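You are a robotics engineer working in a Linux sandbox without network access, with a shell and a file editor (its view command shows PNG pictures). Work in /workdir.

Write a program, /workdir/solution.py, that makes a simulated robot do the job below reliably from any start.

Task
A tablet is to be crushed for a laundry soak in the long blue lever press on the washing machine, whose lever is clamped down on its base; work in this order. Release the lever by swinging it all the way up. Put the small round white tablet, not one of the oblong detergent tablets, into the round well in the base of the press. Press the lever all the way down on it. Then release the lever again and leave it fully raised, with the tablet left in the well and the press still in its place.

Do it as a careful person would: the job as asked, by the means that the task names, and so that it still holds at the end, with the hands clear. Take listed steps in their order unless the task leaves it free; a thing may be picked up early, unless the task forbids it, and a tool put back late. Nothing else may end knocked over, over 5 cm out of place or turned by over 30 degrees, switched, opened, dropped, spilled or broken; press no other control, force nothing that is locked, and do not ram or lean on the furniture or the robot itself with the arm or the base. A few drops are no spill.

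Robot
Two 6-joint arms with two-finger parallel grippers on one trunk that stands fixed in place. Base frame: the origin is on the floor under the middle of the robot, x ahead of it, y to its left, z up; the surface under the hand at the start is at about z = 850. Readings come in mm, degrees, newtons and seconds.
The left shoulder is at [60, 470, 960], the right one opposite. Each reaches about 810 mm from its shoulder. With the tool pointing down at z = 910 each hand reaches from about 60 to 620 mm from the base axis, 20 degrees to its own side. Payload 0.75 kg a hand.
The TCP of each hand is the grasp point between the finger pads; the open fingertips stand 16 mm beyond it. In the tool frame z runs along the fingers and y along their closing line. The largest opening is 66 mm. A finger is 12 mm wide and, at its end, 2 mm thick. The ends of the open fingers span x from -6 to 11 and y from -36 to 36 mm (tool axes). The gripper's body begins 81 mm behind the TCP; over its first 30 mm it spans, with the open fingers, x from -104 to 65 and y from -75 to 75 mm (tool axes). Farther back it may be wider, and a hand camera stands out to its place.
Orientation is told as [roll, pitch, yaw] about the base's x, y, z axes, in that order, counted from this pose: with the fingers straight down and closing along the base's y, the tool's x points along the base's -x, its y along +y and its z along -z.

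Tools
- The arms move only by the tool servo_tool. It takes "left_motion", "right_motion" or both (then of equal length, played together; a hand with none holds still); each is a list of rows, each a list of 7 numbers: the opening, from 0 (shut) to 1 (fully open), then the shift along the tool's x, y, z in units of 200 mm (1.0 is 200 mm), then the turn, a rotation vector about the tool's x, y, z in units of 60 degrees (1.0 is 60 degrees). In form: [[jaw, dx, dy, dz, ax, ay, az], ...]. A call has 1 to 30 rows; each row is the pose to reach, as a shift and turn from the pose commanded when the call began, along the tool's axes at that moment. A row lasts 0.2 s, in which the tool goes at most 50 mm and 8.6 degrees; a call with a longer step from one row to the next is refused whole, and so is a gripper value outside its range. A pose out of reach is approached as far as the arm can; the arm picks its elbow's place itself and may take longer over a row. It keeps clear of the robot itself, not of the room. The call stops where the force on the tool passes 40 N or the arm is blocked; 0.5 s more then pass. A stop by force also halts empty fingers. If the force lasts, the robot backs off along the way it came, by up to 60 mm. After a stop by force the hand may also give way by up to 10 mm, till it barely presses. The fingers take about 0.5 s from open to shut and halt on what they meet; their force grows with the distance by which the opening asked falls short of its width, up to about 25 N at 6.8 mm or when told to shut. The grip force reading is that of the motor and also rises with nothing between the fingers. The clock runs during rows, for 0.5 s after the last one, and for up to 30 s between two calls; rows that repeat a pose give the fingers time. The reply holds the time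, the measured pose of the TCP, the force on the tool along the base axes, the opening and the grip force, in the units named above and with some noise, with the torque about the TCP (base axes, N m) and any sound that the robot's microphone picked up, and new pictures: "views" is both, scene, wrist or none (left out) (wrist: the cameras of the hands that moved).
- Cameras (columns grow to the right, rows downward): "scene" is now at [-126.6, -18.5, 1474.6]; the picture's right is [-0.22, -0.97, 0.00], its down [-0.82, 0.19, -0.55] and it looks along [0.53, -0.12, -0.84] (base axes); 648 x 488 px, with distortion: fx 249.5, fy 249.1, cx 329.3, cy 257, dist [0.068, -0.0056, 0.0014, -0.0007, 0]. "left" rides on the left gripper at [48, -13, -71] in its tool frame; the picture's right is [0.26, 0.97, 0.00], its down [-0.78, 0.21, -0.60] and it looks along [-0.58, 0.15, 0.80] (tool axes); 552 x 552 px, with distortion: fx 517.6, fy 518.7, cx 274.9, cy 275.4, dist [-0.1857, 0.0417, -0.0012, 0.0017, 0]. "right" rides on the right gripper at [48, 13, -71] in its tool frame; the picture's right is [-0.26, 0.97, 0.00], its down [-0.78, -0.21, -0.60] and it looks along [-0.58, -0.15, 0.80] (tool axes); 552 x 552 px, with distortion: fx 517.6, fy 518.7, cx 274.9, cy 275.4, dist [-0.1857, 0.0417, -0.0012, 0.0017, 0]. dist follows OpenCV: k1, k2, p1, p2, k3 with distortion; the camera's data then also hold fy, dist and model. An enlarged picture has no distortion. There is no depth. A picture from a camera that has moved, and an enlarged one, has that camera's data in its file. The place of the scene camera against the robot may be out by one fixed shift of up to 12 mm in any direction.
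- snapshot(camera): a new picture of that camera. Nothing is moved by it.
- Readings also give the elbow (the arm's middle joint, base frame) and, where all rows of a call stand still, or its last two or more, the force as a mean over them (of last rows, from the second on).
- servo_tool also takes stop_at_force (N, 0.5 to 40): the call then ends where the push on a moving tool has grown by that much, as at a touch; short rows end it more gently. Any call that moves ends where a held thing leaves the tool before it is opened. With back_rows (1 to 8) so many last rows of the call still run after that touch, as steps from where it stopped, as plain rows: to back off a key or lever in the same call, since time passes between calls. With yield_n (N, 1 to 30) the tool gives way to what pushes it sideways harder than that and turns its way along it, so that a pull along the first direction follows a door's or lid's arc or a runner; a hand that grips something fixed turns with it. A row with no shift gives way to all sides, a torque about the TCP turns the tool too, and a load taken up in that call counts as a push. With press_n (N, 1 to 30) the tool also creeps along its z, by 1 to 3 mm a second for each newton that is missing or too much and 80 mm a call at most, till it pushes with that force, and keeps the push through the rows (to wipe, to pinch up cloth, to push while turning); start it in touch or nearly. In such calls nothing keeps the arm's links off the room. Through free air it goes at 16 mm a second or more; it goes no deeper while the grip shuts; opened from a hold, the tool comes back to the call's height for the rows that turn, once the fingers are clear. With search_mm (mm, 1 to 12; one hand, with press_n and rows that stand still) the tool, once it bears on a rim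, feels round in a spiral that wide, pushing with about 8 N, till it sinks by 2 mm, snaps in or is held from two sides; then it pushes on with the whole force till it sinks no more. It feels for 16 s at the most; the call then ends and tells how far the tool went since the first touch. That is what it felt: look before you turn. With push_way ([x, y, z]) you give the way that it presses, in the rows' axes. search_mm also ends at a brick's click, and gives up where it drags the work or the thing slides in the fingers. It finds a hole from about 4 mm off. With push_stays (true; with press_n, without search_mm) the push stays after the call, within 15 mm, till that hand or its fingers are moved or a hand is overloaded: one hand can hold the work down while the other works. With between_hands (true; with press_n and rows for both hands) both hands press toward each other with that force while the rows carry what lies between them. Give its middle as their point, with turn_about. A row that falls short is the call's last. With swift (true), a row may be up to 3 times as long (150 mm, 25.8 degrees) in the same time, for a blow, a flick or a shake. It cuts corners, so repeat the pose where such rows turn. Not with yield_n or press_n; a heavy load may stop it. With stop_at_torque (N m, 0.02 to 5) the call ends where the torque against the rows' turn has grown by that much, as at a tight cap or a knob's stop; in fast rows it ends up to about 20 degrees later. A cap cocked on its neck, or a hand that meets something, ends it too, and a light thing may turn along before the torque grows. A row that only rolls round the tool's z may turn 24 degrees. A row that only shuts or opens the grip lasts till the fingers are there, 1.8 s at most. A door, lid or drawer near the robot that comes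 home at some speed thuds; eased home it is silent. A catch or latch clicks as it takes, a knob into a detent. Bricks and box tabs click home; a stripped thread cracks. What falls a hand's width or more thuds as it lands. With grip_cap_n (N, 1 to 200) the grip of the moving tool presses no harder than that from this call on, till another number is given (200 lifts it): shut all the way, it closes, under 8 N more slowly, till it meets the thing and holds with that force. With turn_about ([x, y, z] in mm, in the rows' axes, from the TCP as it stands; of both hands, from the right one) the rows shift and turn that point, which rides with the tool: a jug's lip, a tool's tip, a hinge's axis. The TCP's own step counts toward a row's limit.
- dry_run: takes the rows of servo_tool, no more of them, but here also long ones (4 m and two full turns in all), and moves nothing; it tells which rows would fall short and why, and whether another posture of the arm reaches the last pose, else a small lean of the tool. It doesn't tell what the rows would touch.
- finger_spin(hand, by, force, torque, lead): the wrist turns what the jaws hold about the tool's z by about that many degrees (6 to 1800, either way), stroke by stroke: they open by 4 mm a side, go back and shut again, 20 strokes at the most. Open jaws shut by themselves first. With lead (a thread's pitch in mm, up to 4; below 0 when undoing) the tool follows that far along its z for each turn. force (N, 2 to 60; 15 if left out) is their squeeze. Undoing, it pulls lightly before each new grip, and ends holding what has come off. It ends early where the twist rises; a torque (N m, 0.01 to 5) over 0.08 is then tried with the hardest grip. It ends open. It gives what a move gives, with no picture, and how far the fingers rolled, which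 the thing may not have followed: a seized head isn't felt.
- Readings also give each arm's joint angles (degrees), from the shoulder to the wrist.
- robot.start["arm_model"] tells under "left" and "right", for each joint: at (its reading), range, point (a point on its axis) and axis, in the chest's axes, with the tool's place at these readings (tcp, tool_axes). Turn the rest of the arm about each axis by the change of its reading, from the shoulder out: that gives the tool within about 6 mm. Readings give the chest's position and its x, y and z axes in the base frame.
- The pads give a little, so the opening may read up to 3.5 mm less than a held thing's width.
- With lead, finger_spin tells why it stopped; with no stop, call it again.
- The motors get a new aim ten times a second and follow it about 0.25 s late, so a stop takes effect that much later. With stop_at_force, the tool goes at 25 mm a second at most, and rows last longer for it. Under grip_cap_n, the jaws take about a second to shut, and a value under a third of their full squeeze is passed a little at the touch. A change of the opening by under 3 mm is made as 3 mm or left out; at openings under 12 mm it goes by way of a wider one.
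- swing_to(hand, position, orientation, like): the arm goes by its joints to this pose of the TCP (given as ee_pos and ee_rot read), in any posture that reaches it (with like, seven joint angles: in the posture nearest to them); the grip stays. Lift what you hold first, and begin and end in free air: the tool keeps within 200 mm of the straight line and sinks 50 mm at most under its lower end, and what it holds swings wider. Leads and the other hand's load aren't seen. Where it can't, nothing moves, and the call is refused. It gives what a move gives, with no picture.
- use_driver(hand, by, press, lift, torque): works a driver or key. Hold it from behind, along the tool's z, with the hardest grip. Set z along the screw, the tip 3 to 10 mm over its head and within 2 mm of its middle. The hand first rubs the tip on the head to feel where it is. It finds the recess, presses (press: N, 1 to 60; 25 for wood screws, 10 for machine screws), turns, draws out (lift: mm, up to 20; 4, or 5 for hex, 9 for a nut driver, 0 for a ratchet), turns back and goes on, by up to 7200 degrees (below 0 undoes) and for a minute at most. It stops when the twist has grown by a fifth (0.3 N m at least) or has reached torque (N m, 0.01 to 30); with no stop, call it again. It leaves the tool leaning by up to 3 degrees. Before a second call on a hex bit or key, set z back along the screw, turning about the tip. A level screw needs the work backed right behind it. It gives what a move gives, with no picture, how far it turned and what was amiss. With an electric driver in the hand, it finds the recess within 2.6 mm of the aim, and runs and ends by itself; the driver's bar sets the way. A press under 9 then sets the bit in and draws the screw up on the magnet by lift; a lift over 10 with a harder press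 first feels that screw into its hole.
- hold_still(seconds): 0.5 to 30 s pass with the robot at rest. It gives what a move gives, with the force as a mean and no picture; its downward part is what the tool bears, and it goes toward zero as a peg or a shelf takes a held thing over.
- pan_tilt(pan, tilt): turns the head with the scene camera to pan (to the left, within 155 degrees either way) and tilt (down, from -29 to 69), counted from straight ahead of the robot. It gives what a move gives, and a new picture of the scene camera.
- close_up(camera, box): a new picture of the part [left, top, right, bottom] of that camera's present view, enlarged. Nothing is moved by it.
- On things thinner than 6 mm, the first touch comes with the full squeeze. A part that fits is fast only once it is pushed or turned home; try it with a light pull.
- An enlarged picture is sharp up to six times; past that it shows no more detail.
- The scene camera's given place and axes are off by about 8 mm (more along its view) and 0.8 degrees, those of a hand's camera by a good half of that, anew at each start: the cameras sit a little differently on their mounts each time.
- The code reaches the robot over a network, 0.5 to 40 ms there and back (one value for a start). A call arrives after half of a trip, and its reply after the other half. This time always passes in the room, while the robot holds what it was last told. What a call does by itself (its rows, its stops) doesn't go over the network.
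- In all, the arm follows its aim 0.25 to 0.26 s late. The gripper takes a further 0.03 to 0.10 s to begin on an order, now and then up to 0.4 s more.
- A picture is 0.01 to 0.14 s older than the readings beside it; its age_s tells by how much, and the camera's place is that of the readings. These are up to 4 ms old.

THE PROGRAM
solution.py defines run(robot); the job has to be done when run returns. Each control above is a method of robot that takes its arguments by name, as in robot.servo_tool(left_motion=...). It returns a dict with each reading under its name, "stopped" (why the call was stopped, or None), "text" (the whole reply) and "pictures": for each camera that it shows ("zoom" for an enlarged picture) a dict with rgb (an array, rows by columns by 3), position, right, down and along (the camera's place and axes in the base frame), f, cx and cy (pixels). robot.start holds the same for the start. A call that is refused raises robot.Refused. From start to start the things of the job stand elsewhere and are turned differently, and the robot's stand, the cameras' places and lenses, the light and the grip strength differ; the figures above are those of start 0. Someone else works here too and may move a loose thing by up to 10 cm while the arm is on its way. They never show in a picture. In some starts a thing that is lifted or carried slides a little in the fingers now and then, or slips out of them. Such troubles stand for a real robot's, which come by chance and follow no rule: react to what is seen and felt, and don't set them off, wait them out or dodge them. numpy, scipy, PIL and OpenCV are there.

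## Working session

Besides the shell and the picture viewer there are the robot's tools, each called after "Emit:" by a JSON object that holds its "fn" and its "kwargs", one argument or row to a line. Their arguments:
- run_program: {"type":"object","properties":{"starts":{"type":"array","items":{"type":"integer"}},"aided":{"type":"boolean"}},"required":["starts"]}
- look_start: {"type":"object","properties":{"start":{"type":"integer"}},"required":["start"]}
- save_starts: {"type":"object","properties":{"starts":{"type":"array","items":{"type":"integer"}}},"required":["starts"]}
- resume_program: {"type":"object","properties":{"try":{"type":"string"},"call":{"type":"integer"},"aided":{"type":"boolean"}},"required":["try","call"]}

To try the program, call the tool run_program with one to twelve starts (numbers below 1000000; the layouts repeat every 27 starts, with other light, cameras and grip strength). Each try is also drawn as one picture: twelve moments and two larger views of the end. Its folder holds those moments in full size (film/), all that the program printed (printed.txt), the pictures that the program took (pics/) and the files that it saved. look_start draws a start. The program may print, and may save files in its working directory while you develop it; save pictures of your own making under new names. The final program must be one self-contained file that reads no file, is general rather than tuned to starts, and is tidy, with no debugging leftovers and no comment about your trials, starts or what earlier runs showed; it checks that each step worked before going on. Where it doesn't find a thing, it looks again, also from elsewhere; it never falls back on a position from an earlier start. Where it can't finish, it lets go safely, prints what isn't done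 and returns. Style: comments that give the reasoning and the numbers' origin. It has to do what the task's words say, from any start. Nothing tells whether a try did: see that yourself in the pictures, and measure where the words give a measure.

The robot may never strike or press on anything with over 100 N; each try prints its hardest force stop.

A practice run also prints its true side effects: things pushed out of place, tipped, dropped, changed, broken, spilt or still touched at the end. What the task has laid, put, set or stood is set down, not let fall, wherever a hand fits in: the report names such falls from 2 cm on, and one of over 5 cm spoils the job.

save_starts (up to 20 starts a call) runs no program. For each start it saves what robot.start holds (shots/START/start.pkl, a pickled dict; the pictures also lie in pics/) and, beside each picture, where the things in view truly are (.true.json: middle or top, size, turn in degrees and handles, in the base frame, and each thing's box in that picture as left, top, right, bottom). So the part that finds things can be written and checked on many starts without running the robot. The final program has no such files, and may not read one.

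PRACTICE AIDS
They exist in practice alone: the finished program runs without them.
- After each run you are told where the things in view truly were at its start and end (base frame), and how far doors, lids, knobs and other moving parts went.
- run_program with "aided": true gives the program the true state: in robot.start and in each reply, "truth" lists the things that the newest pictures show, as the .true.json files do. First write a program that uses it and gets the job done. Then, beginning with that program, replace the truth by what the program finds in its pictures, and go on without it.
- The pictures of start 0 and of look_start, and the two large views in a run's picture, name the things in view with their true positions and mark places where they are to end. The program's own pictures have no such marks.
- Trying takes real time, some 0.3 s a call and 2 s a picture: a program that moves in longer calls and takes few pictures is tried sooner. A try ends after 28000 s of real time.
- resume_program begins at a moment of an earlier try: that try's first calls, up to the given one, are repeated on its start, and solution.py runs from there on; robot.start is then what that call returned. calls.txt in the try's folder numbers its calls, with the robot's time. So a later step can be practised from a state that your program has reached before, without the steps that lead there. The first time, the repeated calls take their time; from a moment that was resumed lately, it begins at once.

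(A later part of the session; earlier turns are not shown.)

```bash
cd /workdir/dev; ls; wc -l p*.py; cat p4_lever.py
```

```text
V.pkl
V3.pkl
an10.py
an11.py
an12.py
an13.py
an14.py
an15.py
an16.py
an17.py
an18.py
an19.py
an20.py
an21.py
an22.py
an23.py
an24.py
an25.py
an26.py
an27.py
an28.py
an3.py
an31.py
an32.py
an33.py
an34.py
an4.py
an5.py
an6.py
an7.py
an8.py
an9.py
base.py
cal1.py
cal2.py
cal3.py
ch1.py
ch2.py
coll.py
dbg.py
e1.py
e10.py
e11.py
e12.py
e13.py
e13f.py
e14.py
e15.py
e16.py
e17.py
e18.py
e19.py
e2.py
e20.py
e21.py
e22.py
e23.py
e24.py
e25.py
e26.py
e27.py
e28.py
e29.py
e3.py
e30.py
e31.py
e32.py
e33.py
e34.py
e35.py
e36.py
e37.py
e38.py
e39.py
e4.py
e40.py
e41.py
e42.py
e43.py
e44.py
e45.py
e46.py
e47.py
e48.py
e49.py
e5.py
e50.py
e51.py
e52.py
e53.py
e54.py
e55.py
e56.py
e57.py
e58.py
e59.py
e6.py
e60.py
e61.py
e62.py
e63.py
e64.py
e65.py
e66.py
e67.py
e68.py
e69.py
e7.py
e70.py
e71.py
e72.py
e73.py
e74.py
e75.py
e76.py
e77.py
e78.py
e79.py
e8.py
e80.py
e81.py
e82.py
e83.py
e84.py
e85.py
e86.py
e87.py
e88.py
e9.py
ed.py
fake.py
final.sh
fing.py
fing2.py
h55.py
kin.py
mk.sh
off.py
p0_head.py
p1_geo.py
p2_arm.py
p3_press.py
p3_v1.py
p4_hook.py
p4_lever.py
p4_old.py
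p4_old2.py
p4_old3.py
p4_pinch.py
p4_spanner.py
p4_v1.py
p4_v2.py
p4_v3.py
p4_v4.py
p4_v5.py
p5_tablet.py
p5_v1.py
p5_v2.py
p5_v3.py
p5_v4.py
p6_main.py
p6_v1.py
p6_v2.py
p6_v3.py
p6_v4.py
reach.py
setup12.py
t_app.py
t_draw.py
t_f.py
t_g.py
t_heap.py
t_look.py
t_m.py
t_pin.py
t_pin2.py
t_pin3.py
t_pin4.py
t_plan.py
t_reach.py
t_reach2.py
t_rel.py
t_rough.py
t_rough2.py
t_tab.py
t_tab2.py
vis0.py
x_lab.py
x_pulse.py
x_up.py
     8 p0_head.py
   122 p1_geo.py
   295 p2_arm.py
   354 p3_press.py
   318 p3_v1.py
   187 p4_hook.py
   347 p4_lever.py
    83 p4_old.py
   251 p4_old2.py
   268 p4_old3.py
   278 p4_pinch.py
   245 p4_spanner.py
   190 p4_v1.py
   261 p4_v2.py
   280 p4_v3.py
   294 p4_v4.py
   323 p4_v5.py
   242 p5_tablet.py
   130 p5_v1.py
   196 p5_v2.py
   246 p5_v3.py
   244 p5_v4.py
    80 p6_main.py
    47 p6_v1.py
    70 p6_v2.py
    75 p6_v3.py
    59 p6_v4.py
  5493 total


# ------------------------------------------------------------------ the lever
# The press weighs 4 N and stands loose on a slippery top, and its hinge takes
# 2 to 4 N m. So the left hand pins the base while one open finger of the right
# hand takes the lever's end round.

BASE_TOP = 11.0
RESTING = 10.0                              # newtons with which the base is pinned between strokes
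TABLE_SHARE = 4.0                           # newtons of a level push that the machine's top takes
# Where the base is pinned (x, y, heading of the hand): beside the lever, far from the end that the press would
# tip over. That is the hinge's end when the lever is lifted, and the front when it is pulled from upright.
AT_FRONT, AT_HINGE = (-60, 21, -94), (50, 28, -70)
# High up the lever is pushed partly to the left. From this angle on, there is room to pin the base on its right.
ACROSS, ROOM_ACROSS = (-64, -19, -83), 48.0
PIN_TILT = 43.0                             # any more, and the gripper's body would touch the machine
LEVER_LENGTH, LEVER_MIDDLE, LEVER_HALF = 190.0, 1.0, 5.2    # its mid-plane lies 1 mm over the hinge
END_RADIUS = 177.0                          # where the fingertip meets it
WAYPOINTS = {1: (38, 52, 77), -1: (72, 38)}     # the wrist alone takes the fingertip through 35 degrees at most
STEP = 7.0                                  # degrees a call, so that a slipping base doesn't get far
PAN_TORQUE = 10000.0                        # N mm; asked for more, the arm's first joint stalls
RUN_UP = 21.0                               # from here the lever goes down in small steps
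OVER_TABLET, PAST_TABLET = 14.5, 6.5        # the ram meets a tablet at 8 to 14 degrees, by its place in the well
NUDGE = 0.4                                 # degrees of aim: about 3 N more on the tablet
# By how much more than a free lever it may trail its aim in each press on the tablet: from about 12 N
# on the tablet to just under what splinters one. The last press only feels whether it has crumbled.
FIRMNESS = (1.6, 2.1, 2.5, 2.9, 3.3, 1.6)
FRICTION_RANGE = (1500, 4700)               # N mm; more would take the push past the robot's 40 N
GIVE = 0.47                                 # degrees by which the lever trails its aim for each newton missing
FROM_FRONT = np.array([[0, 0, 1.0], [-1, 0, 0], [0, -1, 0]])    # level, one finger over the other, camera to the right
# The fingertip that works: the lower one pushes from the front, the far one pulls from the side.
WORKING_TIP = {1: np.array([2.7, FULL_OPEN / 2, 16]), -1: HEEL + [0, FULL_OPEN / 2, 0]}


class Hold:
    """The left hand pins the base for the length of a `with` block.

    Its jaws close level, so that it bears on the edge of its pads: they have
    three times the friction of a finger's back.
    """

    def __init__(self, world, spot):
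        self.world, self.hand, self.spot = world, world.left, spot
        self.pinned = None                  # the joints as the fingertip bears on the base
        self.way_out = []

    def __enter__(self):
        try:
            self.pin()
            self.recentre()
        except Slip:
            self.let_go()
            raise
        return self

    def __exit__(self, failure, *_):
        try:
            if failure is None:
                self.recentre()
                self.world.left_astray = self.world.astray
        finally:
            self.let_go()

    def pose(self, back=0.0, up=0.0):
        x, y, heading = self.spot
        rot = self.world.frame()[1] @ leaning(PIN_TILT, heading)
        return self.world.place([x, y, BASE_TOP + up]) - rot @ (HEEL + [0, 0, back]), rot

    def fingertip(self):
        position, rot = self.hand.pose
        return position + rot @ HEEL

    def pressing(self, newtons, against=np.zeros(3)):
        """The command with which the hand stays put, presses down this hard, and meets a push on the press."""
        level = against * [1, 1, 0]
        back = -unit(level) * np.clip(np.linalg.norm(level) - TABLE_SHARE, 0, 0.65 * newtons)
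        down, back = (self.hand.strain(self.pinned, force, HEEL) for force in (-newtons * UP, back))
        # The elbow is stiff enough unaided, and its share would bring the force reading near the limit.
        return self.pinned + SAG + down + back * [1, 1, 0, 1, 1, 1]

    def rest(self, newtons=RESTING):
        self.pinned = self.hand.q
        self.hand.send([self.pressing(newtons)] * 2)

    def pin(self):
        world, hand = self.world, self.hand
        position, rot = self.pose(back=80)
        self.way_out = [position, position + [0, 80, 60]]
        hand.opening = FULL_OPEN            # shut, the fingers fill the picture
        check(hand.travel(hand.posture_for(self.way_out[-1], rot)), "the way to the base is blocked")
        for back in (80, 42):
            check(hand.go(*self.pose(back)), "the way to the base is blocked")
            world.look(hand)
        hand.jaws(0, rows=2)
        world.left_astray, self.pinned = None, hand.q
        self.bear_down()

    def step_to(self, spot):
        self.rest(0)
        check(self.hand.go(self.hand.pose[0] + 7 * UP), "the way to the base is blocked")
        self.spot = spot
        self.bear_down()

    def bear_down(self):
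        hand = self.hand
        check(hand.go(*self.pose(back=8), step=10), "the way to the base is blocked")
        hand.settle(*self.pose(back=8), within=1.2)
        check(hand.go(*self.pose(up=-2), step=4), "the base was met too early")
        self.rest()
        self.rest()
        say('pin',self.world.local(self.fingertip()))
        # The looks leave the height of a stretched arm up to 6 mm out, mostly too low.
        check(-9 < self.fingertip()[2] - TOP_Z - BASE_TOP < 7, "the fingertip isn't on the base")

    def recentre(self):
        """The base creeps under the fingertip in a stroke. Slide it back to its place, if it is 5 mm off."""
        world, hand = self.world, self.hand
        way = np.r_[-world.astray, 0]
        if np.linalg.norm(way) < 5:
            return
        tip = self.fingertip()
        goal = hand.joints_for(hand.pose[0] + way, hand.pose[1])[0]
        lag = SAG + np.clip(4 * (goal - hand.q), -DRAG, DRAG)
        force = -RESTING * UP + 2.5 * unit(way)
        commands = np.linspace(hand.q, goal, 3 + int(np.linalg.norm(way) / 5))[1:] + lag + hand.strain(goal, force, HEEL)
        undisturbed = hand.send([*commands, commands[-1]])
        self.rest()
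        world.state[:2] += (self.fingertip() - tip)[:2]
        world.loosen(3, 2)
        say('drag',way[:2],(self.fingertip() - tip),tru(world))
        check(undisturbed, "the press wouldn't slide")

    def let_go(self):
        hand = self.hand
        with suppress(Slip):
            if self.pinned is not None:
                self.rest(0)
                position, rot = hand.pose
                hand.go(position - 15 * rot[:, 2])
            for position in self.way_out:
                hand.go(position)


class LeverWork:
    """The right hand works the lever, upward (way 1) or downward (way -1), for the length of a `with` block."""

    def __init__(self, hold, way):
        self.hold, self.way = hold, way
        self.world, self.hand, self.tip = hold.world, hold.world.right, WORKING_TIP[way]
        self.aimed, self.lag = None, None   # where a stroke has the joints, and their friction

    def __enter__(self):
        """Bring the hand along its fingers toward the lever, looking at the press on the way."""
        world, hand = self.world, self.hand
        # From the front, the camera sees enough of the press only from where the lowered lever is taken.
        low = 0.0 if self.way > 0 and world.angle > 15 else None
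        check(hand.travel(hand.posture_for(*self.stance(100, low))), "the way to the lever is blocked")
        world.look(hand, angle_spread=3)
        try:
            check(hand.go(*self.stance(40, low)), "the way to the lever is blocked")
            world.look(hand, angle_spread=2)
            if low is not None:
                check(hand.go(*self.stance(100, low)) and hand.go(*self.stance(100)), "the way to the lever is blocked")
            check(hand.go(*self.stance(25)), "the way to the lever is blocked")
        except Slip:
            self.leave()
            raise
        return self

    def __exit__(self, failure, *_):
        if failure:
            self.hand.send([self.hand.q + SAG] * 2)         # unloaded first
        self.leave()
        if not failure:
            self.world.side_look()

    def leave(self):
        """Draw the fingers away from the lever: upward when they lie on it, else back along themselves."""
        position, rot = self.hand.pose
        with suppress(Slip):
            if self.way < 0 and self.world.angle < 20:
                self.hand.go(position + 40 * UP)
            else:
                self.hand.go(position - 35 * rot[:, 2])
                self.hand.go(position - 80 * rot[:, 2] + 30 * UP)

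    def contact(self, angle, rot, gap=0.0):
        """Where the fingertip is with the lever at this angle; off its face, if the lever's end rests on the finger."""
        if self.way > 0:
            slope = np.degrees(np.arcsin(-rot[2, 2]))
            gap += (LEVER_LENGTH - END_RADIUS) * np.tan(np.radians(max(slope - angle, 0)))
        # A little to the left of the middle, since the base is held on its left.
        return self.world.place(HINGE + turn(y=angle) @ [-END_RADIUS, 5, LEVER_MIDDLE - self.way * (LEVER_HALF + gap)])

    def stance(self, back=0.0, angle=None):
        """The hand's pose before a stroke, or so far back from it."""
        angle = self.world.angle if angle is None else angle
        if self.way > 0:
            # Low down, a flatter hand would meet the robot's own table; high up, a steeper one is out of reach.
            dip = np.interp(angle, [0, 40, 72], [np.interp(self.world.state[0], [385, 430], [34, 28]), 25, 10])
            # Pointing to the left keeps the elbow bent at a far press; stretched, its friction reads as 40 N and more.
            distance = np.linalg.norm((self.world.place(HINGE) - self.hand.shoulder)[:2])
            heading = np.interp(distance, [640, 730], [6, 20]) * np.interp(angle, [15, 38], [0, 1])
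            rot, gap = turn(z=heading) @ turn(y=dip) @ FROM_FRONT, 4 + angle / 25
        else:
            rot, gap = leaning(np.interp(angle, [0, 38, 100], [40, 76, 92]), np.interp(angle, [38, 72, 100], [110, 90, 85])), 8
        return self.contact(angle, rot, gap) - rot @ (self.tip + [0, 0, back]) + 0.4 * max(back - 25, 0) * UP, rot

    def push(self, angle):
        """The force that moves the lever at this angle.

        Leaning on the hinge keeps a pulled press from tipping. A share along the
        hinge's axis turns the force toward the arm's line, which spares its first joint.
        """
        axes = self.world.frame()[1] @ turn(y=angle)
        inward = np.interp(angle, [0, 30], [0.25, 0] if self.way > 0 else [0, 0.5])
        force = axes @ [inward, 0, self.way] * self.world.friction / END_RADIUS
        reach = self.world.place(HINGE) - END_RADIUS * axes[:, 0] - self.hand.shoulder
        torque = np.cross(reach, force)[2]
        excess = torque - np.clip(torque, -PAN_TORQUE, PAN_TORQUE)
        return force - axes[:, 1] * np.clip(excess / np.cross(reach, axes[:, 1])[2], -8, 8)

    def felt_angle(self):
        """The lever's angle by the fingertip that bears on it."""
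        position, rot = self.hand.pose
        x, _, z = self.world.local(position + rot @ self.tip) - HINGE
        return np.degrees(np.arctan2(z, -x) - np.arcsin((LEVER_MIDDLE - self.way * LEVER_HALF) / np.hypot(x, z)))

    def drive(self, angles, loads):
        """One call: the fingertip goes through these angles with these shares of the push, and the hold to match.

        False if the robot stopped it; if for the force of the hold, the base is pinned less hard from there on.
        """
        world, hand, hold = self.world, self.hand, self.hold
        level = world.frame()[1][:, 1] if self.way > 0 else UP
        commands, holds, tip = [], [], hold.fingertip()
        for angle, load in zip(angles, loads):
            rot = hand.forward(self.aimed + hand.offset)[1]
            ahead = hand.pivot(self.aimed, self.tip, self.contact(angle, rot, gap=4 * (load == 0)), level)
            self.lag = np.clip(self.lag + 10 * (ahead - self.aimed), -DRAG, DRAG) * [1, 0, 0, 1, 1, 1]
            self.aimed, push = ahead, load * self.push(angle)
            commands.append(ahead + SAG + self.lag + hand.strain(ahead, push, self.tip))
            holds.append(hold.pressing(min(RESTING + 2 * np.linalg.norm(push), world.pinning), push))
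        undisturbed = play({hand: commands, hold.hand: holds})
        moved = hold.fingertip() - tip
        world.state[:2] += moved[:2]        # the press goes with the fingertip
        if loads[-1] >= 1:
            world.angle = np.clip(self.felt_angle(), 0, LEVER_TRAVEL)
            say(f'>{angles[-1]:.1f} felt {self.felt_angle():.2f} f{world.friction:.0f} H{moved} F{np.linalg.norm(hand.force):.0f},{np.linalg.norm(hold.hand.force):.0f}',tru(world),heard(hand))
        check(np.linalg.norm(moved) < 15 and abs(moved[2]) < 6, "the hold on the base gave way")
        if not undisturbed:
            if "left hand" in hand.reply["stopped"]:
                world.pinning = max(world.pinning - 1.5, 24)
            hold.rest()
        return undisturbed

    def stroke(self, aim):
        """Set the fingertip to the lever, take up the force and move it to `aim`."""
        world, hand = self.world, self.hand
        check(hand.go(*self.stance(), step=10), "the fingers met the lever")
        hand.settle(*self.stance(), within=1.5, tries=3)
        self.hold.pinned, self.aimed, self.lag = self.hold.hand.q, hand.q, hand.command - hand.q - SAG
        angles = np.linspace(world.angle, aim, int(abs(aim - world.angle) / 4.5) + 2)
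        world.loosen(5, 2)
        return self.drive([world.angle, world.angle, *angles], [0.2, 0.6, *np.ones(len(angles))])

    def ease_off(self):
        self.drive([self.world.angle] * 2, [0.4, 0])

    def swing(self, goal):
        """Stroke by stroke to `goal`."""
        world, way = self.world, self.way
        for _ in range(9):
            end = next((w for w in WAYPOINTS[way] if way * world.angle + 6 < way * w < way * goal), goal)
            if way > 0 and world.angle > ROOM_ACROSS and self.hold.spot != ACROSS:
                self.hold.step_to(ACROSS)
            followed = self.follow(end)
            self.ease_off()
            if followed and end == goal:
                return
        raise Slip("the lever doesn't follow the finger")

    def follow(self, end):
        """One stroke, step by step; False if it is cut short. By how much the lever trails tells the hinge's friction."""
        world = self.world
        aims = np.linspace(world.angle, end, int(abs(end - world.angle) / STEP) + 2)[1:]
        for aim in aims:
            if not (self.stroke(aim) if aim == aims[0] else self.drive([aim] * 2, [1, 1])):
                return False
            trail = self.way * (aim - world.angle)
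            if aim < LEVER_TRAVEL - 3:
                world.friction = np.clip(world.friction + 0.5 * trail / GIVE * END_RADIUS, *FRICTION_RANGE)
            if trail > 6:
                return False
        return True

    def nudge(self, aim, loads=(1, 1)):
        """Move the aim a little; returns by how much the lever then trails it."""
        check(self.drive([aim] * len(loads), loads), "the stroke was stopped")
        return self.world.angle - aim

    def pause(self):
        """Take both hands off the press for some seconds. The right arm keeps its posture, and so its friction."""
        world, angle = self.world, self.world.angle
        self.drive([angle, angle, angle + 4, angle + 8], [0.4, 0, 0, 0])
        self.hold.let_go()
        world.robot.hold_still(seconds=4)
        say('  off',tru(world),trutab(world))
        self.hold.pin()
        self.drive([angle + 4, angle], [0, 0])

    def crush(self):
        """Press on the tablet, a little harder each time, till the ram goes through it.

        Pressed firmly, the tablet crumbles once the press is left alone, and only
        then does the lever go on. Forced in one go, it flies into splinters.
        """
        world = self.world
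        aim = world.angle + 1
        check(self.stroke(aim), "the stroke was stopped")
        trails = [world.angle - aim]
        while world.angle > OVER_TABLET:
            aim -= 1
            trails.append(self.nudge(aim))
            check(trails[-1] < 6, "the lever doesn't go on")
        trail = free = np.median(trails[-4:])               # with nothing under the ram
        say('free',round(free,2),round(world.friction),trutab(world))
        while world.angle > PAST_TABLET:
            missing = free + FIRMNESS[world.presses] - trail
            if missing > 0:
                aim -= min(missing + 0.1, NUDGE)
                trail = self.nudge(aim)
                continue
            world.presses += 1
            say('  extra',round(trail-free,2),round(world.angle,2),tru(world),trutab(world))
            if world.presses == len(FIRMNESS):
                break
            self.pause()
            aim = world.angle - free + 1    # light and slow at first, since the ram may lie on the tablet
            trail = self.nudge(aim, [0.2, 0.5, 0.8, 1, 1])
        self.ease_off()

    def press_home(self):
        """The last degrees, and 4 N more than the hinge's friction against the stop."""
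        check(self.stroke(0.5), "the stroke was stopped")
        self.drive([0.5] * 4, 1 + np.array([2, 4, 4, 4]) * END_RADIUS / self.world.friction)
        self.ease_off()
```

```bash
cd /workdir/dev; cat p0_head.py p6_main.py; cat final.sh mk.sh
```

```text
"""Crush a tablet in the lever press: release the lever, load the well, press, release again.

The press is found by fitting a model of its edges to the pictures, which also
corrects the arms' own readings. The left hand pins the loose base whenever the
right hand works the lever, and the right hand carries the tablet. Every step is
checked by eye or by feel; after a slip the hands let go, and it is tried anew.
"""



# ------------------------------------------------------------------ the job

STEPS = ("release the lever", "put the tablet into the well", "press the lever all the way down on it", "release the lever again")
SURE = 1.2                                  # degrees to which the side view tells the lever's angle


def release(world):
    with Hold(world, AT_FRONT) as hold:
        for _ in range(3):
            with LeverWork(hold, 1) as work:
                work.swing(LEVER_TRAVEL + 3)                # aimed past the stop, so that the lever is pushed against it
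            if world.angle > LEVER_TRAVEL + 0.3:            # at its stop, the side view reads 101
                break
            hold.recentre()
        check(world.angle > LEVER_TRAVEL - SURE, "the lever isn't all the way up")
    world.left.park()


def press_down(world):
    """Press the lever all the way down, unless the tablet withstands every press."""
    if world.presses == len(FIRMNESS):
        return
    if PAST_TABLET < world.angle < RUN_UP + 3:              # left there by a slip; the free lever has to be felt first
        release(world)
    with Hold(world, AT_HINGE) as hold, LeverWork(hold, -1) as work:
        if world.angle > PAST_TABLET:
            work.swing(RUN_UP)
            work.crush()
        if world.angle <= PAST_TABLET:
            work.press_home()
    world.left.park()
    say('DOWN',round(world.angle,1),tru(world))
    check(world.angle < SURE or world.presses == len(FIRMNESS), "the lever isn't all the way down")


def do_job(world, done):
    """The steps in their order; each is added to `done` once it has been seen to hold."""
    tablet = TabletWork(world)
    world.left.calibrate()
    world.right.calibrate()
    world.start_over()
    world.set_home()
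    for _ in range(3):
        mark(world)
        world.persist(release, world)
        done.add(STEPS[0])
        mark(world)
        world.persist(tablet.load)
        done.add(STEPS[1])
        mark(world)
        world.persist(press_down, world)
        if world.presses:
            break
        done.clear()                        # the ram met nothing, so the tablet has been moved meanwhile
    else:
        raise Trouble("the ram doesn't meet the tablet")
    if world.angle < SURE:
        done.add(STEPS[2])
    mark(world)
    world.persist(release, world)
    done.add(STEPS[3])
    mark(world)
    if world.persist(tablet.uncrushed) or STEPS[2] not in done:
        done.discard(STEPS[2])
        raise Trouble("the tablet hasn't crumbled, and more force would splinter it")


def run(robot):
    robot=Counted(robot)
    world, done = World(robot), set()
    try:
        do_job(world, done)
        print("Done: the tablet lies crushed in the well, and the lever is fully raised.")
    except (Trouble, Slip, robot.Refused) as trouble:       # each step lets go on its way out
        print(f"Stopped, as {trouble}. Not done: {'; '.join(s for s in STEPS if s not in done) or 'the last look into the well'}.")
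    for arm in (world.right, world.left):
        with suppress(Slip):
            arm.park()
#!/bin/bash
cd /workdir/dev; cat p0_head.py p1_geo.py p2_arm.py p3_press.py p4_lever.py p5_tablet.py p6_main.py | grep -v -E '^\s*(say\(|mark\(|note\(|robot=Counted\(robot\))' > ../solution.py
python - <<'P'
import ast;ast.parse(open('/workdir/solution.py').read())
P
grep -n -E 'say\(|mark\(world|note\(|keep\(|tru\(|trutab|Counted' ../solution.py; wc -l ../solution.py
#!/bin/bash
cd /workdir/dev; cat "$@" > ../solution.py
```

```bash
cd /workdir/dev; cat p1_geo.py p2_arm.py
```

```text
from contextlib import suppress
from itertools import product

import cv2
import numpy as np
from scipy.linalg import block_diag
from scipy.ndimage import gaussian_filter, map_coordinates, shift
from scipy.optimize import least_squares

# ------------------------------------------------------------------ geometry
# Millimetres and degrees throughout. A pose is (position, rotation matrix).

UP = np.array([0.0, 0.0, 1.0])
TOOL_DOWN = np.diag([-1.0, 1.0, -1.0])      # the tool's axes at roll = pitch = yaw = 0
TOP_Z = 850.0                               # top of the washing machine


class Trouble(Exception):
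    """A step that can't be finished; the text says what isn't done."""


class Slip(Exception):
    """Something didn't go as planned; letting go, looking again and starting over may mend it."""


def check(condition, complaint):
    if not condition:
        raise Slip(complaint)


def turn(x=0.0, y=0.0, z=0.0):
    """Rotation matrix of a rotation vector."""
    return cv2.Rodrigues(np.radians([x, y, z]))[0]


def rotvec(rot):
    return np.degrees(cv2.Rodrigues(np.ascontiguousarray(rot))[0].ravel())


def unit(v):
    return v / np.maximum(np.linalg.norm(v, axis=-1, keepdims=True), 1e-9)


def from_rpy(rpy):
    return turn(z=rpy[2]) @ turn(y=rpy[1]) @ turn(x=rpy[0]) @ TOOL_DOWN


def to_rpy(rot):
    m = rot @ TOOL_DOWN
    return np.degrees([np.arctan2(m[2, 1], m[2, 2]), -np.arcsin(m[2, 0]), np.arctan2(m[1, 0], m[0, 0])])


def leaning(tilt, heading):
    """Tool axes with the fingers `tilt` off straight down, pointing toward `heading`.

    The jaws close level and the camera is on the upper side, from where it
    looks down past the fingertips at the work.
    """
    return turn(z=heading) @ turn(y=-tilt) @ TOOL_DOWN @ turn(z=180)


class Camera:
    """A picture with its lens and a pose (columns of `axes`: right, down, along)."""

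    def __init__(self, picture, position=None, axes=None):
        self.picture = picture
        self.position = np.array(picture["position"], float) if position is None else position
        self.axes = np.column_stack([picture[k] for k in ("right", "down", "along")]) if axes is None else axes
        self.focal = np.array([picture["f"], picture.get("fy", picture["f"])], float)
        self.centre = np.array([picture["cx"], picture["cy"]], float)
        self.dist = np.array(picture.get("dist", np.zeros(5)), float)

    def nudged(self, error, about=None):
        """The camera shifted by error[:3] and turned by error[3:] about a point (its own place)."""
        about = self.position if about is None else about
        rot = turn(*error[3:])
        return Camera(self.picture, about + rot @ (self.position - about) + error[:3], rot @ self.axes)

    def within(self, origin, rot):
        """The same camera, told in the frame that has this pose."""
        return Camera(self.picture, (self.position - origin) @ rot, rot.T @ self.axes)

    def project(self, points):
        local = (np.atleast_2d(points) - self.position) @ self.axes
        x, y = (local[:, :2] / np.maximum(local[:, 2:], 1.0)).T
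        k1, k2, p1, p2, k3 = self.dist
        r2 = x * x + y * y
        k = 1 + r2 * (k1 + r2 * (k2 + r2 * k3))
        bent = np.column_stack([x * k + 2 * p1 * x * y + p2 * (r2 + 2 * x * x),
                                y * k + p1 * (r2 + 2 * y * y) + 2 * p2 * x * y])
        return bent * self.focal + self.centre

    def on_level(self, pixels, z):
        """The points at height z that these pixels show."""
        bent = (np.atleast_2d(pixels).astype(float) - self.centre) / self.focal
        flat = cv2.undistortPoints(bent[:, None], np.eye(3), self.dist)[:, 0]
        rays = np.column_stack([flat, np.ones(len(flat))]) @ self.axes.T
        return self.position + rays * ((z - self.position[2]) / np.minimum(rays[:, 2:], -1e-3))


def sample(image, pixels, outside=np.nan):
    return map_coordinates(image, [pixels[..., 1], pixels[..., 0]], order=1, cval=outside)


def find_steps(image, pixels, normals, reach, least, allowed):
    """Seek along each normal, within `reach` pixels, the steepest rise of `image`.

    allowed(before, after) gets the pixels 4 px either side of each candidate.
    Returns which normals met a rise of `least` per pixel, and where.
    """
    offsets = np.arange(-reach - 1, reach + 1.5)
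    line = pixels[:, None] + normals[:, None] * offsets[:, None]
    slope = np.nan_to_num(np.gradient(sample(image, line), axis=1))
    side = 4 * normals[:, None]
    score = np.where(allowed(line - side, line + side), slope, 0)
    best = score[:, 1:-1].argmax(axis=1) + 1
    rows = np.arange(len(best))
    a, b, c = slope[rows, best - 1], slope[rows, best], slope[rows, best + 1]
    found = (score[rows, best] > least) & (b >= a) & (b >= c)
    peak = offsets[best] + 0.5 * (a - c) / np.minimum(a - 2 * b + c, -1e-6)
    return found, pixels + normals * peak[:, None]


# ------------------------------------------------------------------ the arms

FULL_OPEN = 66.0
# Each joint is a spring with friction. Unloaded, its command lies SAG beyond
# its reading, and DRAG farther in the direction in which it last moved
# (measured with slow staircase moves).
SAG = np.array([0.0, -1.5, -0.15, 0.0, 0.0, 0.0])
DRAG = np.array([0.2, 1.2, 0.45, 0.2, 0.3, 0.2])
STIFFNESS = np.array([2.5, 3.4, 8.0, 0.9, 2.0, 0.26])       # N m a degree: force readings against lags
# Outline of a fingertip as the hand camera sees it: tool x, distance outward
# from the gripping face, tool z (fitted to pictures of the open hand).
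FINGER_OUTLINE = np.array([[11.9, 6.7, -2.0], [7.9, 0.0, 16.0], [-2.5, 0.0, 16.0], [-6.7, 0.0, -9.0]])
HEEL = np.array([-2.5, 0.0, 16.0])          # its corner away from the camera: lowest when the hand leans
# High up and off to its own side, an arm hides nothing from the scene camera.
PARK = np.array([25.0, -10.0, 85.0, 0.0, 75.0, 40.0])


def play(moves, **options):
    """Play joint commands as rows: equally many for each arm in `moves`. False if the robot stopped the call."""
    arms = list(moves)
    path, ahead = [np.array([arm.command for arm in arms])], list(np.stack([moves[arm] for arm in arms], axis=1))
    while ahead:                            # steps are cut until each is within a row's 50 mm and 8.6 degrees
        size = np.abs(ahead[0] - path[-1]).max() / 12
        for arm, before, after in zip(arms, path[-1], ahead[0]):
            (p0, r0), (p1, r1) = arm.forward(before), arm.forward(after)
            size = max(size, np.linalg.norm(p1 - p0) / 48, np.linalg.norm(rotvec(r1 @ r0.T)) / 8.3)
        if size > 1:
            ahead[:1] = np.linspace(path[-1], ahead[0], int(size) + 2)[1:]
        else:
            path.append(ahead.pop(0))
    for first in range(1, len(path), 30):
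        chunk, motions = np.array(path[first:first + 30]), {}
        for arm, commands in zip(arms, chunk.transpose(1, 0, 2)):
            p0, r0 = arm.forward(arm.command)
            rows = [[arm.opening / FULL_OPEN, *((p - p0) @ r0 / 200), *(rotvec(r0.T @ r) / 60)]
                    for p, r in map(arm.forward, commands)]
            motions[arm.side + "_motion"] = np.array(rows).tolist()
        try:
            reply = arms[0].robot.servo_tool(**motions, **options)
        except arms[0].robot.Refused as refusal:
            raise Slip(f"a move was refused ({refusal})")
        for arm, command in zip(arms, chunk[-1]):
            arm.command = command
        for arm in (arms[0], arms[0].other):
            arm.read(reply)
            if reply["stopped"]:            # a stop resets the commands of both arms, moving or not
                arm.command = arm.q + SAG
        if reply["stopped"]:
            say(reply["stopped"][:75])
            return False
    return True


class Arm:
    """One arm, driven in joint space so that its friction can be allowed for.

    `offset` is the estimate of true minus read joint angles; the poses given
    to and returned by this class are true ones.
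    """

    JOINTS = [0, 1, 3, 4, 5, 6]             # the third of the seven readings is a dummy

    def __init__(self, robot, side):
        self.robot, self.side, self.other = robot, side, None
        self.sign = 1 if side == "left" else -1
        model = robot.start["arm_model"][side]
        chest = np.array(robot.start["chest axes"]).T
        origin = np.array(robot.start["chest position"])
        self.at = np.array(model["at"])[self.JOINTS]
        self.limits = np.array(model["range"])[self.JOINTS].T + [[4], [-4]]
        self.points = np.array(model["point"])[self.JOINTS] @ chest.T + origin
        self.axes = unit(np.array(model["axis"])[self.JOINTS] @ chest.T)
        self.tcp = chest @ model["tcp"] + origin
        u, _, vt = np.linalg.svd(chest @ np.array(model["tool_axes"]).T)
        self.tool = u @ vt
        self.shoulder = self.points[1]
        self.offset = np.zeros(6)
        self.opening = FULL_OPEN
        self.read(robot.start)
        self.command = self.q + SAG
        self.mount = Camera(robot.start["pictures"][side]).within(*self.forward(self.q))

    def read(self, reply):
        """Take in a reply. The tool's pose is told more finely than the joints, so they are refined by it."""
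        self.reply = reply
        rough = np.array(reply[self.side + "_joint angles"])[self.JOINTS]
        told = np.array(reply[self.side + "_ee_pos"]), from_rpy(reply[self.side + "_ee_rot"])
        self.q = self.inverse(*told, rough, bounded=False)[0]
        self.width = reply[self.side + "_gripper_width"]
        self.force = np.array(reply[self.side + "_wrist_force"], float)
        self.torque = np.array(reply[self.side + "_wrist_torque"], float)

    def forward(self, q, jacobian=False):
        rot, shift, axes, points = np.eye(3), np.zeros(3), [], []
        for axis, point, angle in zip(self.axes, self.points, q - self.at):
            axes.append(rot @ axis)
            points.append(rot @ point + shift)
            rot = rot @ turn(*(axis * angle))
            shift = points[-1] - rot @ point
        tcp = rot @ self.tcp + shift
        if not jacobian:
            return tcp, rot @ self.tool
        return tcp, rot @ self.tool, np.hstack([np.radians(np.cross(axes, tcp - np.array(points))), axes]).T

    def inverse(self, position, rot, q, bounded=True):
        """Joint angles near q for a pose, and by how much they miss it (a degree counts as 2 mm)."""
        weight = np.array([1, 1, 1, 2, 2, 2.0])
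        for _ in range(40):
            now, now_rot, jac = self.forward(q, jacobian=True)
            miss = np.r_[position - now, rotvec(rot @ now_rot.T)] * weight
            jac = jac * weight[:, None]
            step = np.linalg.solve(jac.T @ jac + 0.02 * np.eye(6), jac.T @ miss)
            if np.abs(step).max() < 0.005:
                break
            q = q + step * min(1, 15 / np.abs(step).max())
            if bounded:
                q = np.clip(q, *self.limits)
        return q, np.linalg.norm(miss)

    def joints_for(self, position, rot, near=None):
        """Joint readings at which the tool truly has this pose, and the miss."""
        q, miss = self.inverse(np.asarray(position, float), rot, (self.q if near is None else near) + self.offset)
        return q - self.offset, miss

    def pivot(self, q, point, position, edge):
        """Joint readings near q that put a point of the tool at a position, its jaws' faces along `edge`.

        Shoulder and elbow stay as they are, until the wrist is nearly straight. Their
        friction is ten times that of the other joints, and shows in the force reading.
        """
        q, rested = q + self.offset, [1, 2] if q[4] > 25 else [4]
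        for _ in range(12):
            tcp, rot, jac = self.forward(q, jacobian=True)
            spin = np.radians(jac[3:].T)
            jac = np.column_stack([jac[:3].T + np.cross(spin, rot @ point), 100 * np.cross(spin, rot[:, 1]) @ edge]).T
            jac[:, rested] = 0
            miss = np.r_[position - tcp - rot @ point, -100 * rot[:, 1] @ edge]
            q = np.clip(q + np.linalg.solve(jac.T @ jac + 0.01 * np.eye(6), jac.T @ miss), *self.limits)
        check(np.linalg.norm(miss) < 3, "the lever is out of reach")
        return q - self.offset

    def posture_for(self, position, rot):
        """Joint readings for a pose far from the present one; the wrist roll may lie anywhere between its stops."""
        way = position - self.shoulder
        pan = np.degrees(np.arctan2(-self.sign * way[1], way[0]))
        found = [self.joints_for(position, rot, np.array([pan, 30, 70, forearm, 60, roll]))
                 for forearm, roll in product((-70, 0, 70), (-120, 0, 120))]
        q, miss = min(found, key=lambda f: f[1] + 10 * (f[0][4] < 0))       # one wrist branch throughout
        check(miss < 6, f"the {self.side} hand can't reach {np.round(position)}")
        return q

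    @property
    def pose(self):
        return self.forward(self.q + self.offset)

    def camera(self, picture, offset=None):
        position, rot = self.forward(self.q + (self.offset if offset is None else offset))
        return Camera(picture, position + rot @ self.mount.position, rot @ self.mount.axes)

    def snapshot(self):
        """A picture with fresh readings beside it, since the joints creep at rest."""
        self.send([self.command], views="wrist")
        return self.reply["pictures"][self.side]

    def send(self, commands, **options):
        return play({self: commands}, **options)

    def strain(self, q, force, at=(0, 0, 0), torque=0):
        """How far the commands must lie beyond the joints for a point of the tool to push and twist (N mm) so hard."""
        _, rot, jac = self.forward(q + self.offset, jacobian=True)
        return (np.degrees(jac[:3]).T @ force + jac[3:].T @ (np.cross(rot @ at, force) + torque)) / 1000 / STIFFNESS

    def follow(self, poses, **options):
        """Pass through true poses, one a row, each joint led by the lag that its direction of travel needs."""
        path = [self.q]
        for position, rot in poses:
            q, miss = self.joints_for(position, rot, path[-1])
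            check(miss < 6, f"the {self.side} hand can't reach {np.round(position)}")
            path.append(q)
        return self.track(path[1:], **options)

    def travel(self, goal, **options):
        """Straight move in joint space, some degrees a row."""
        rows = int((np.abs(goal - self.q) / [3, 3, 4, 6, 6, 8]).max()) + 1
        return self.track(np.linspace(self.q, goal, rows + 1)[1:], **options)

    def track(self, path, **options):
        q, lag, commands = self.q, self.command - self.q, []
        for ahead in path:
            # A tenth of the dead zone's travel is enough to call it a reversal.
            lag = np.clip(lag + 10 * (ahead - q), SAG - DRAG, SAG + DRAG)
            commands.append(ahead + lag)
            q = ahead
        return self.send(commands + commands[-1:], **options)

    def go(self, position, rot=None, step=20.0, **options):
        """Straight move, `step` mm a row."""
        p0, r0 = self.pose
        swing = np.zeros(3) if rot is None else rotvec(rot @ r0.T)
        rows = int(max(np.linalg.norm(position - p0) / step, np.linalg.norm(swing) / 5)) + 1
        return self.follow([(p0 + (position - p0) * k, turn(*(swing * k)) @ r0)
                            for k in np.arange(1, rows + 1) / rows], **options)

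    def settle(self, position, rot, within=1.0, tries=6):
        """Trim the pose by the readings. A joint that must reverse gets most of its dead zone at once."""
        goal = self.joints_for(position, rot)[0]
        for _ in range(tries):
            if np.linalg.norm(self.pose[0] - position) < within:
                return True
            error, lag = goal - self.q, self.command - self.q
            way = np.sign(error) * (np.abs(error) > 0.05)
            lag = np.where(way * (lag - SAG) < 0.7 * DRAG * np.abs(way), SAG + 0.7 * DRAG * way, lag)
            lag = np.clip(lag, SAG - 1.3 * DRAG - 0.3, SAG + 1.3 * DRAG + 0.3)
            if not self.send([goal + lag] * 2):
                break
        return np.linalg.norm(self.pose[0] - position) < within

    def jaws(self, opening, rows=4, **options):
        self.opening = float(np.clip(opening, 0, FULL_OPEN))
        return self.send([self.command] * rows, **options)

    def swing(self, q):
        """Joint move through free air. Its goal is absolute, so the commanded pose is known again after it."""
        position, rot = self.forward(q)
        try:
            self.read(self.robot.swing_to(hand=self.side, position=position.tolist(), orientation=to_rpy(rot).tolist(),
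                                          like=np.insert(q, 2, 0.0).tolist()))
            self.command = q
        except self.robot.Refused:
            check(self.travel(q), f"the {self.side} arm is blocked")

    def park(self):
        self.opening = FULL_OPEN
        self.travel(PARK)
        self.swing(PARK)

    def finger_lines(self, width):
        """Points on the outline of both fingertips, and the outline's direction at them."""
        points, ways = [], []
        for side in (-1, 1):
            corners = (FINGER_OUTLINE + [0, width / 2, 0]) * [1, side, 1]
            for a, b, count in zip(corners, corners[1:], (10, 5, 10)):
                points += [a + (b - a) * t for t in np.linspace(0.15, 0.85, count)]
                ways += [side * (b - a)] * count
        return np.array(points), np.array(ways)

    def find_mount(self, pictures):
        """Measure where the camera sits against the fingertips, from pictures of the open hand.

        The mount is off by several millimetres, more than the tablet is
        thick. The fingers are black in every picture, so the brightest of all
        shows them against something light.
        """
        bright = gaussian_filter(np.max([p["rgb"].max(axis=2) for p in pictures], axis=0).astype(float), 1)
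        points, ways = self.finger_lines(self.width)
        error, spread = np.zeros(6), np.array([3.5, 3.0, 5.0, 0.3, 0.3, 0.3])
        for reach in (50, 25, 12, 6):
            camera = self.mount.nudged(error)
            pixels = camera.project(points)
            normals = unit(camera.project(points + 0.01 * ways) - pixels) @ [[0, 1], [-1, 0]]
            found, edges = find_steps(bright, pixels, normals, reach, 6,
                                      lambda a, b: (sample(bright, a) < 105) & (sample(bright, b) > 90))

            def misfit(e):
                return np.r_[((self.mount.nudged(e).project(points) - edges) * normals).sum(axis=1)[found], e / spread]

            error = least_squares(misfit, error, loss="soft_l1", f_scale=reach / 6).x
        fitting = (np.abs(misfit(error)[:-6]) < 2).sum()
        if fitting >= 35:
            self.mount = self.mount.nudged(error)
        return fitting >= 35

    def calibrate(self):
        """Park the arm and find its camera's mount; against other backgrounds, if the first is too dark."""
        pictures = [self.robot.start["pictures"][self.side]]
        for inward in (0, 15, 30):
            self.swing(PARK + [inward, 0, 0, 0, inward, 0])
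            pictures.append(self.snapshot())
            if self.find_mount(pictures):
                return
        raise Trouble(f"the {self.side} fingertips aren't to be seen")

    def finger_mask(self, shape):
        """Where the fingers cover the picture, with 6 px to spare."""
        mask = np.zeros(shape, np.uint8)
        for side in (-1, 1):
            root = [[24, 0, -40], [24, 28, -40], [-14, 0, -50], [-14, 28, -50]]
            corners = (np.vstack([FINGER_OUTLINE, root]) + [0, self.width / 2, 0]) * [1, side, 1]
            between = np.vstack([corners[[1, 2]].repeat(4, axis=0) * (1 - t) + np.tile(corners[4:], (2, 1)) * t
                                 for t in (0.3, 0.5, 0.7)])
            pixels = self.mount.project(np.vstack([corners[:4], between]))
            cv2.fillConvexPoly(mask, cv2.convexHull(np.clip(pixels, -3000, 3000).astype(np.int32)), 1)
        return cv2.dilate(mask, np.ones((13, 13), np.uint8)).astype(float)
```

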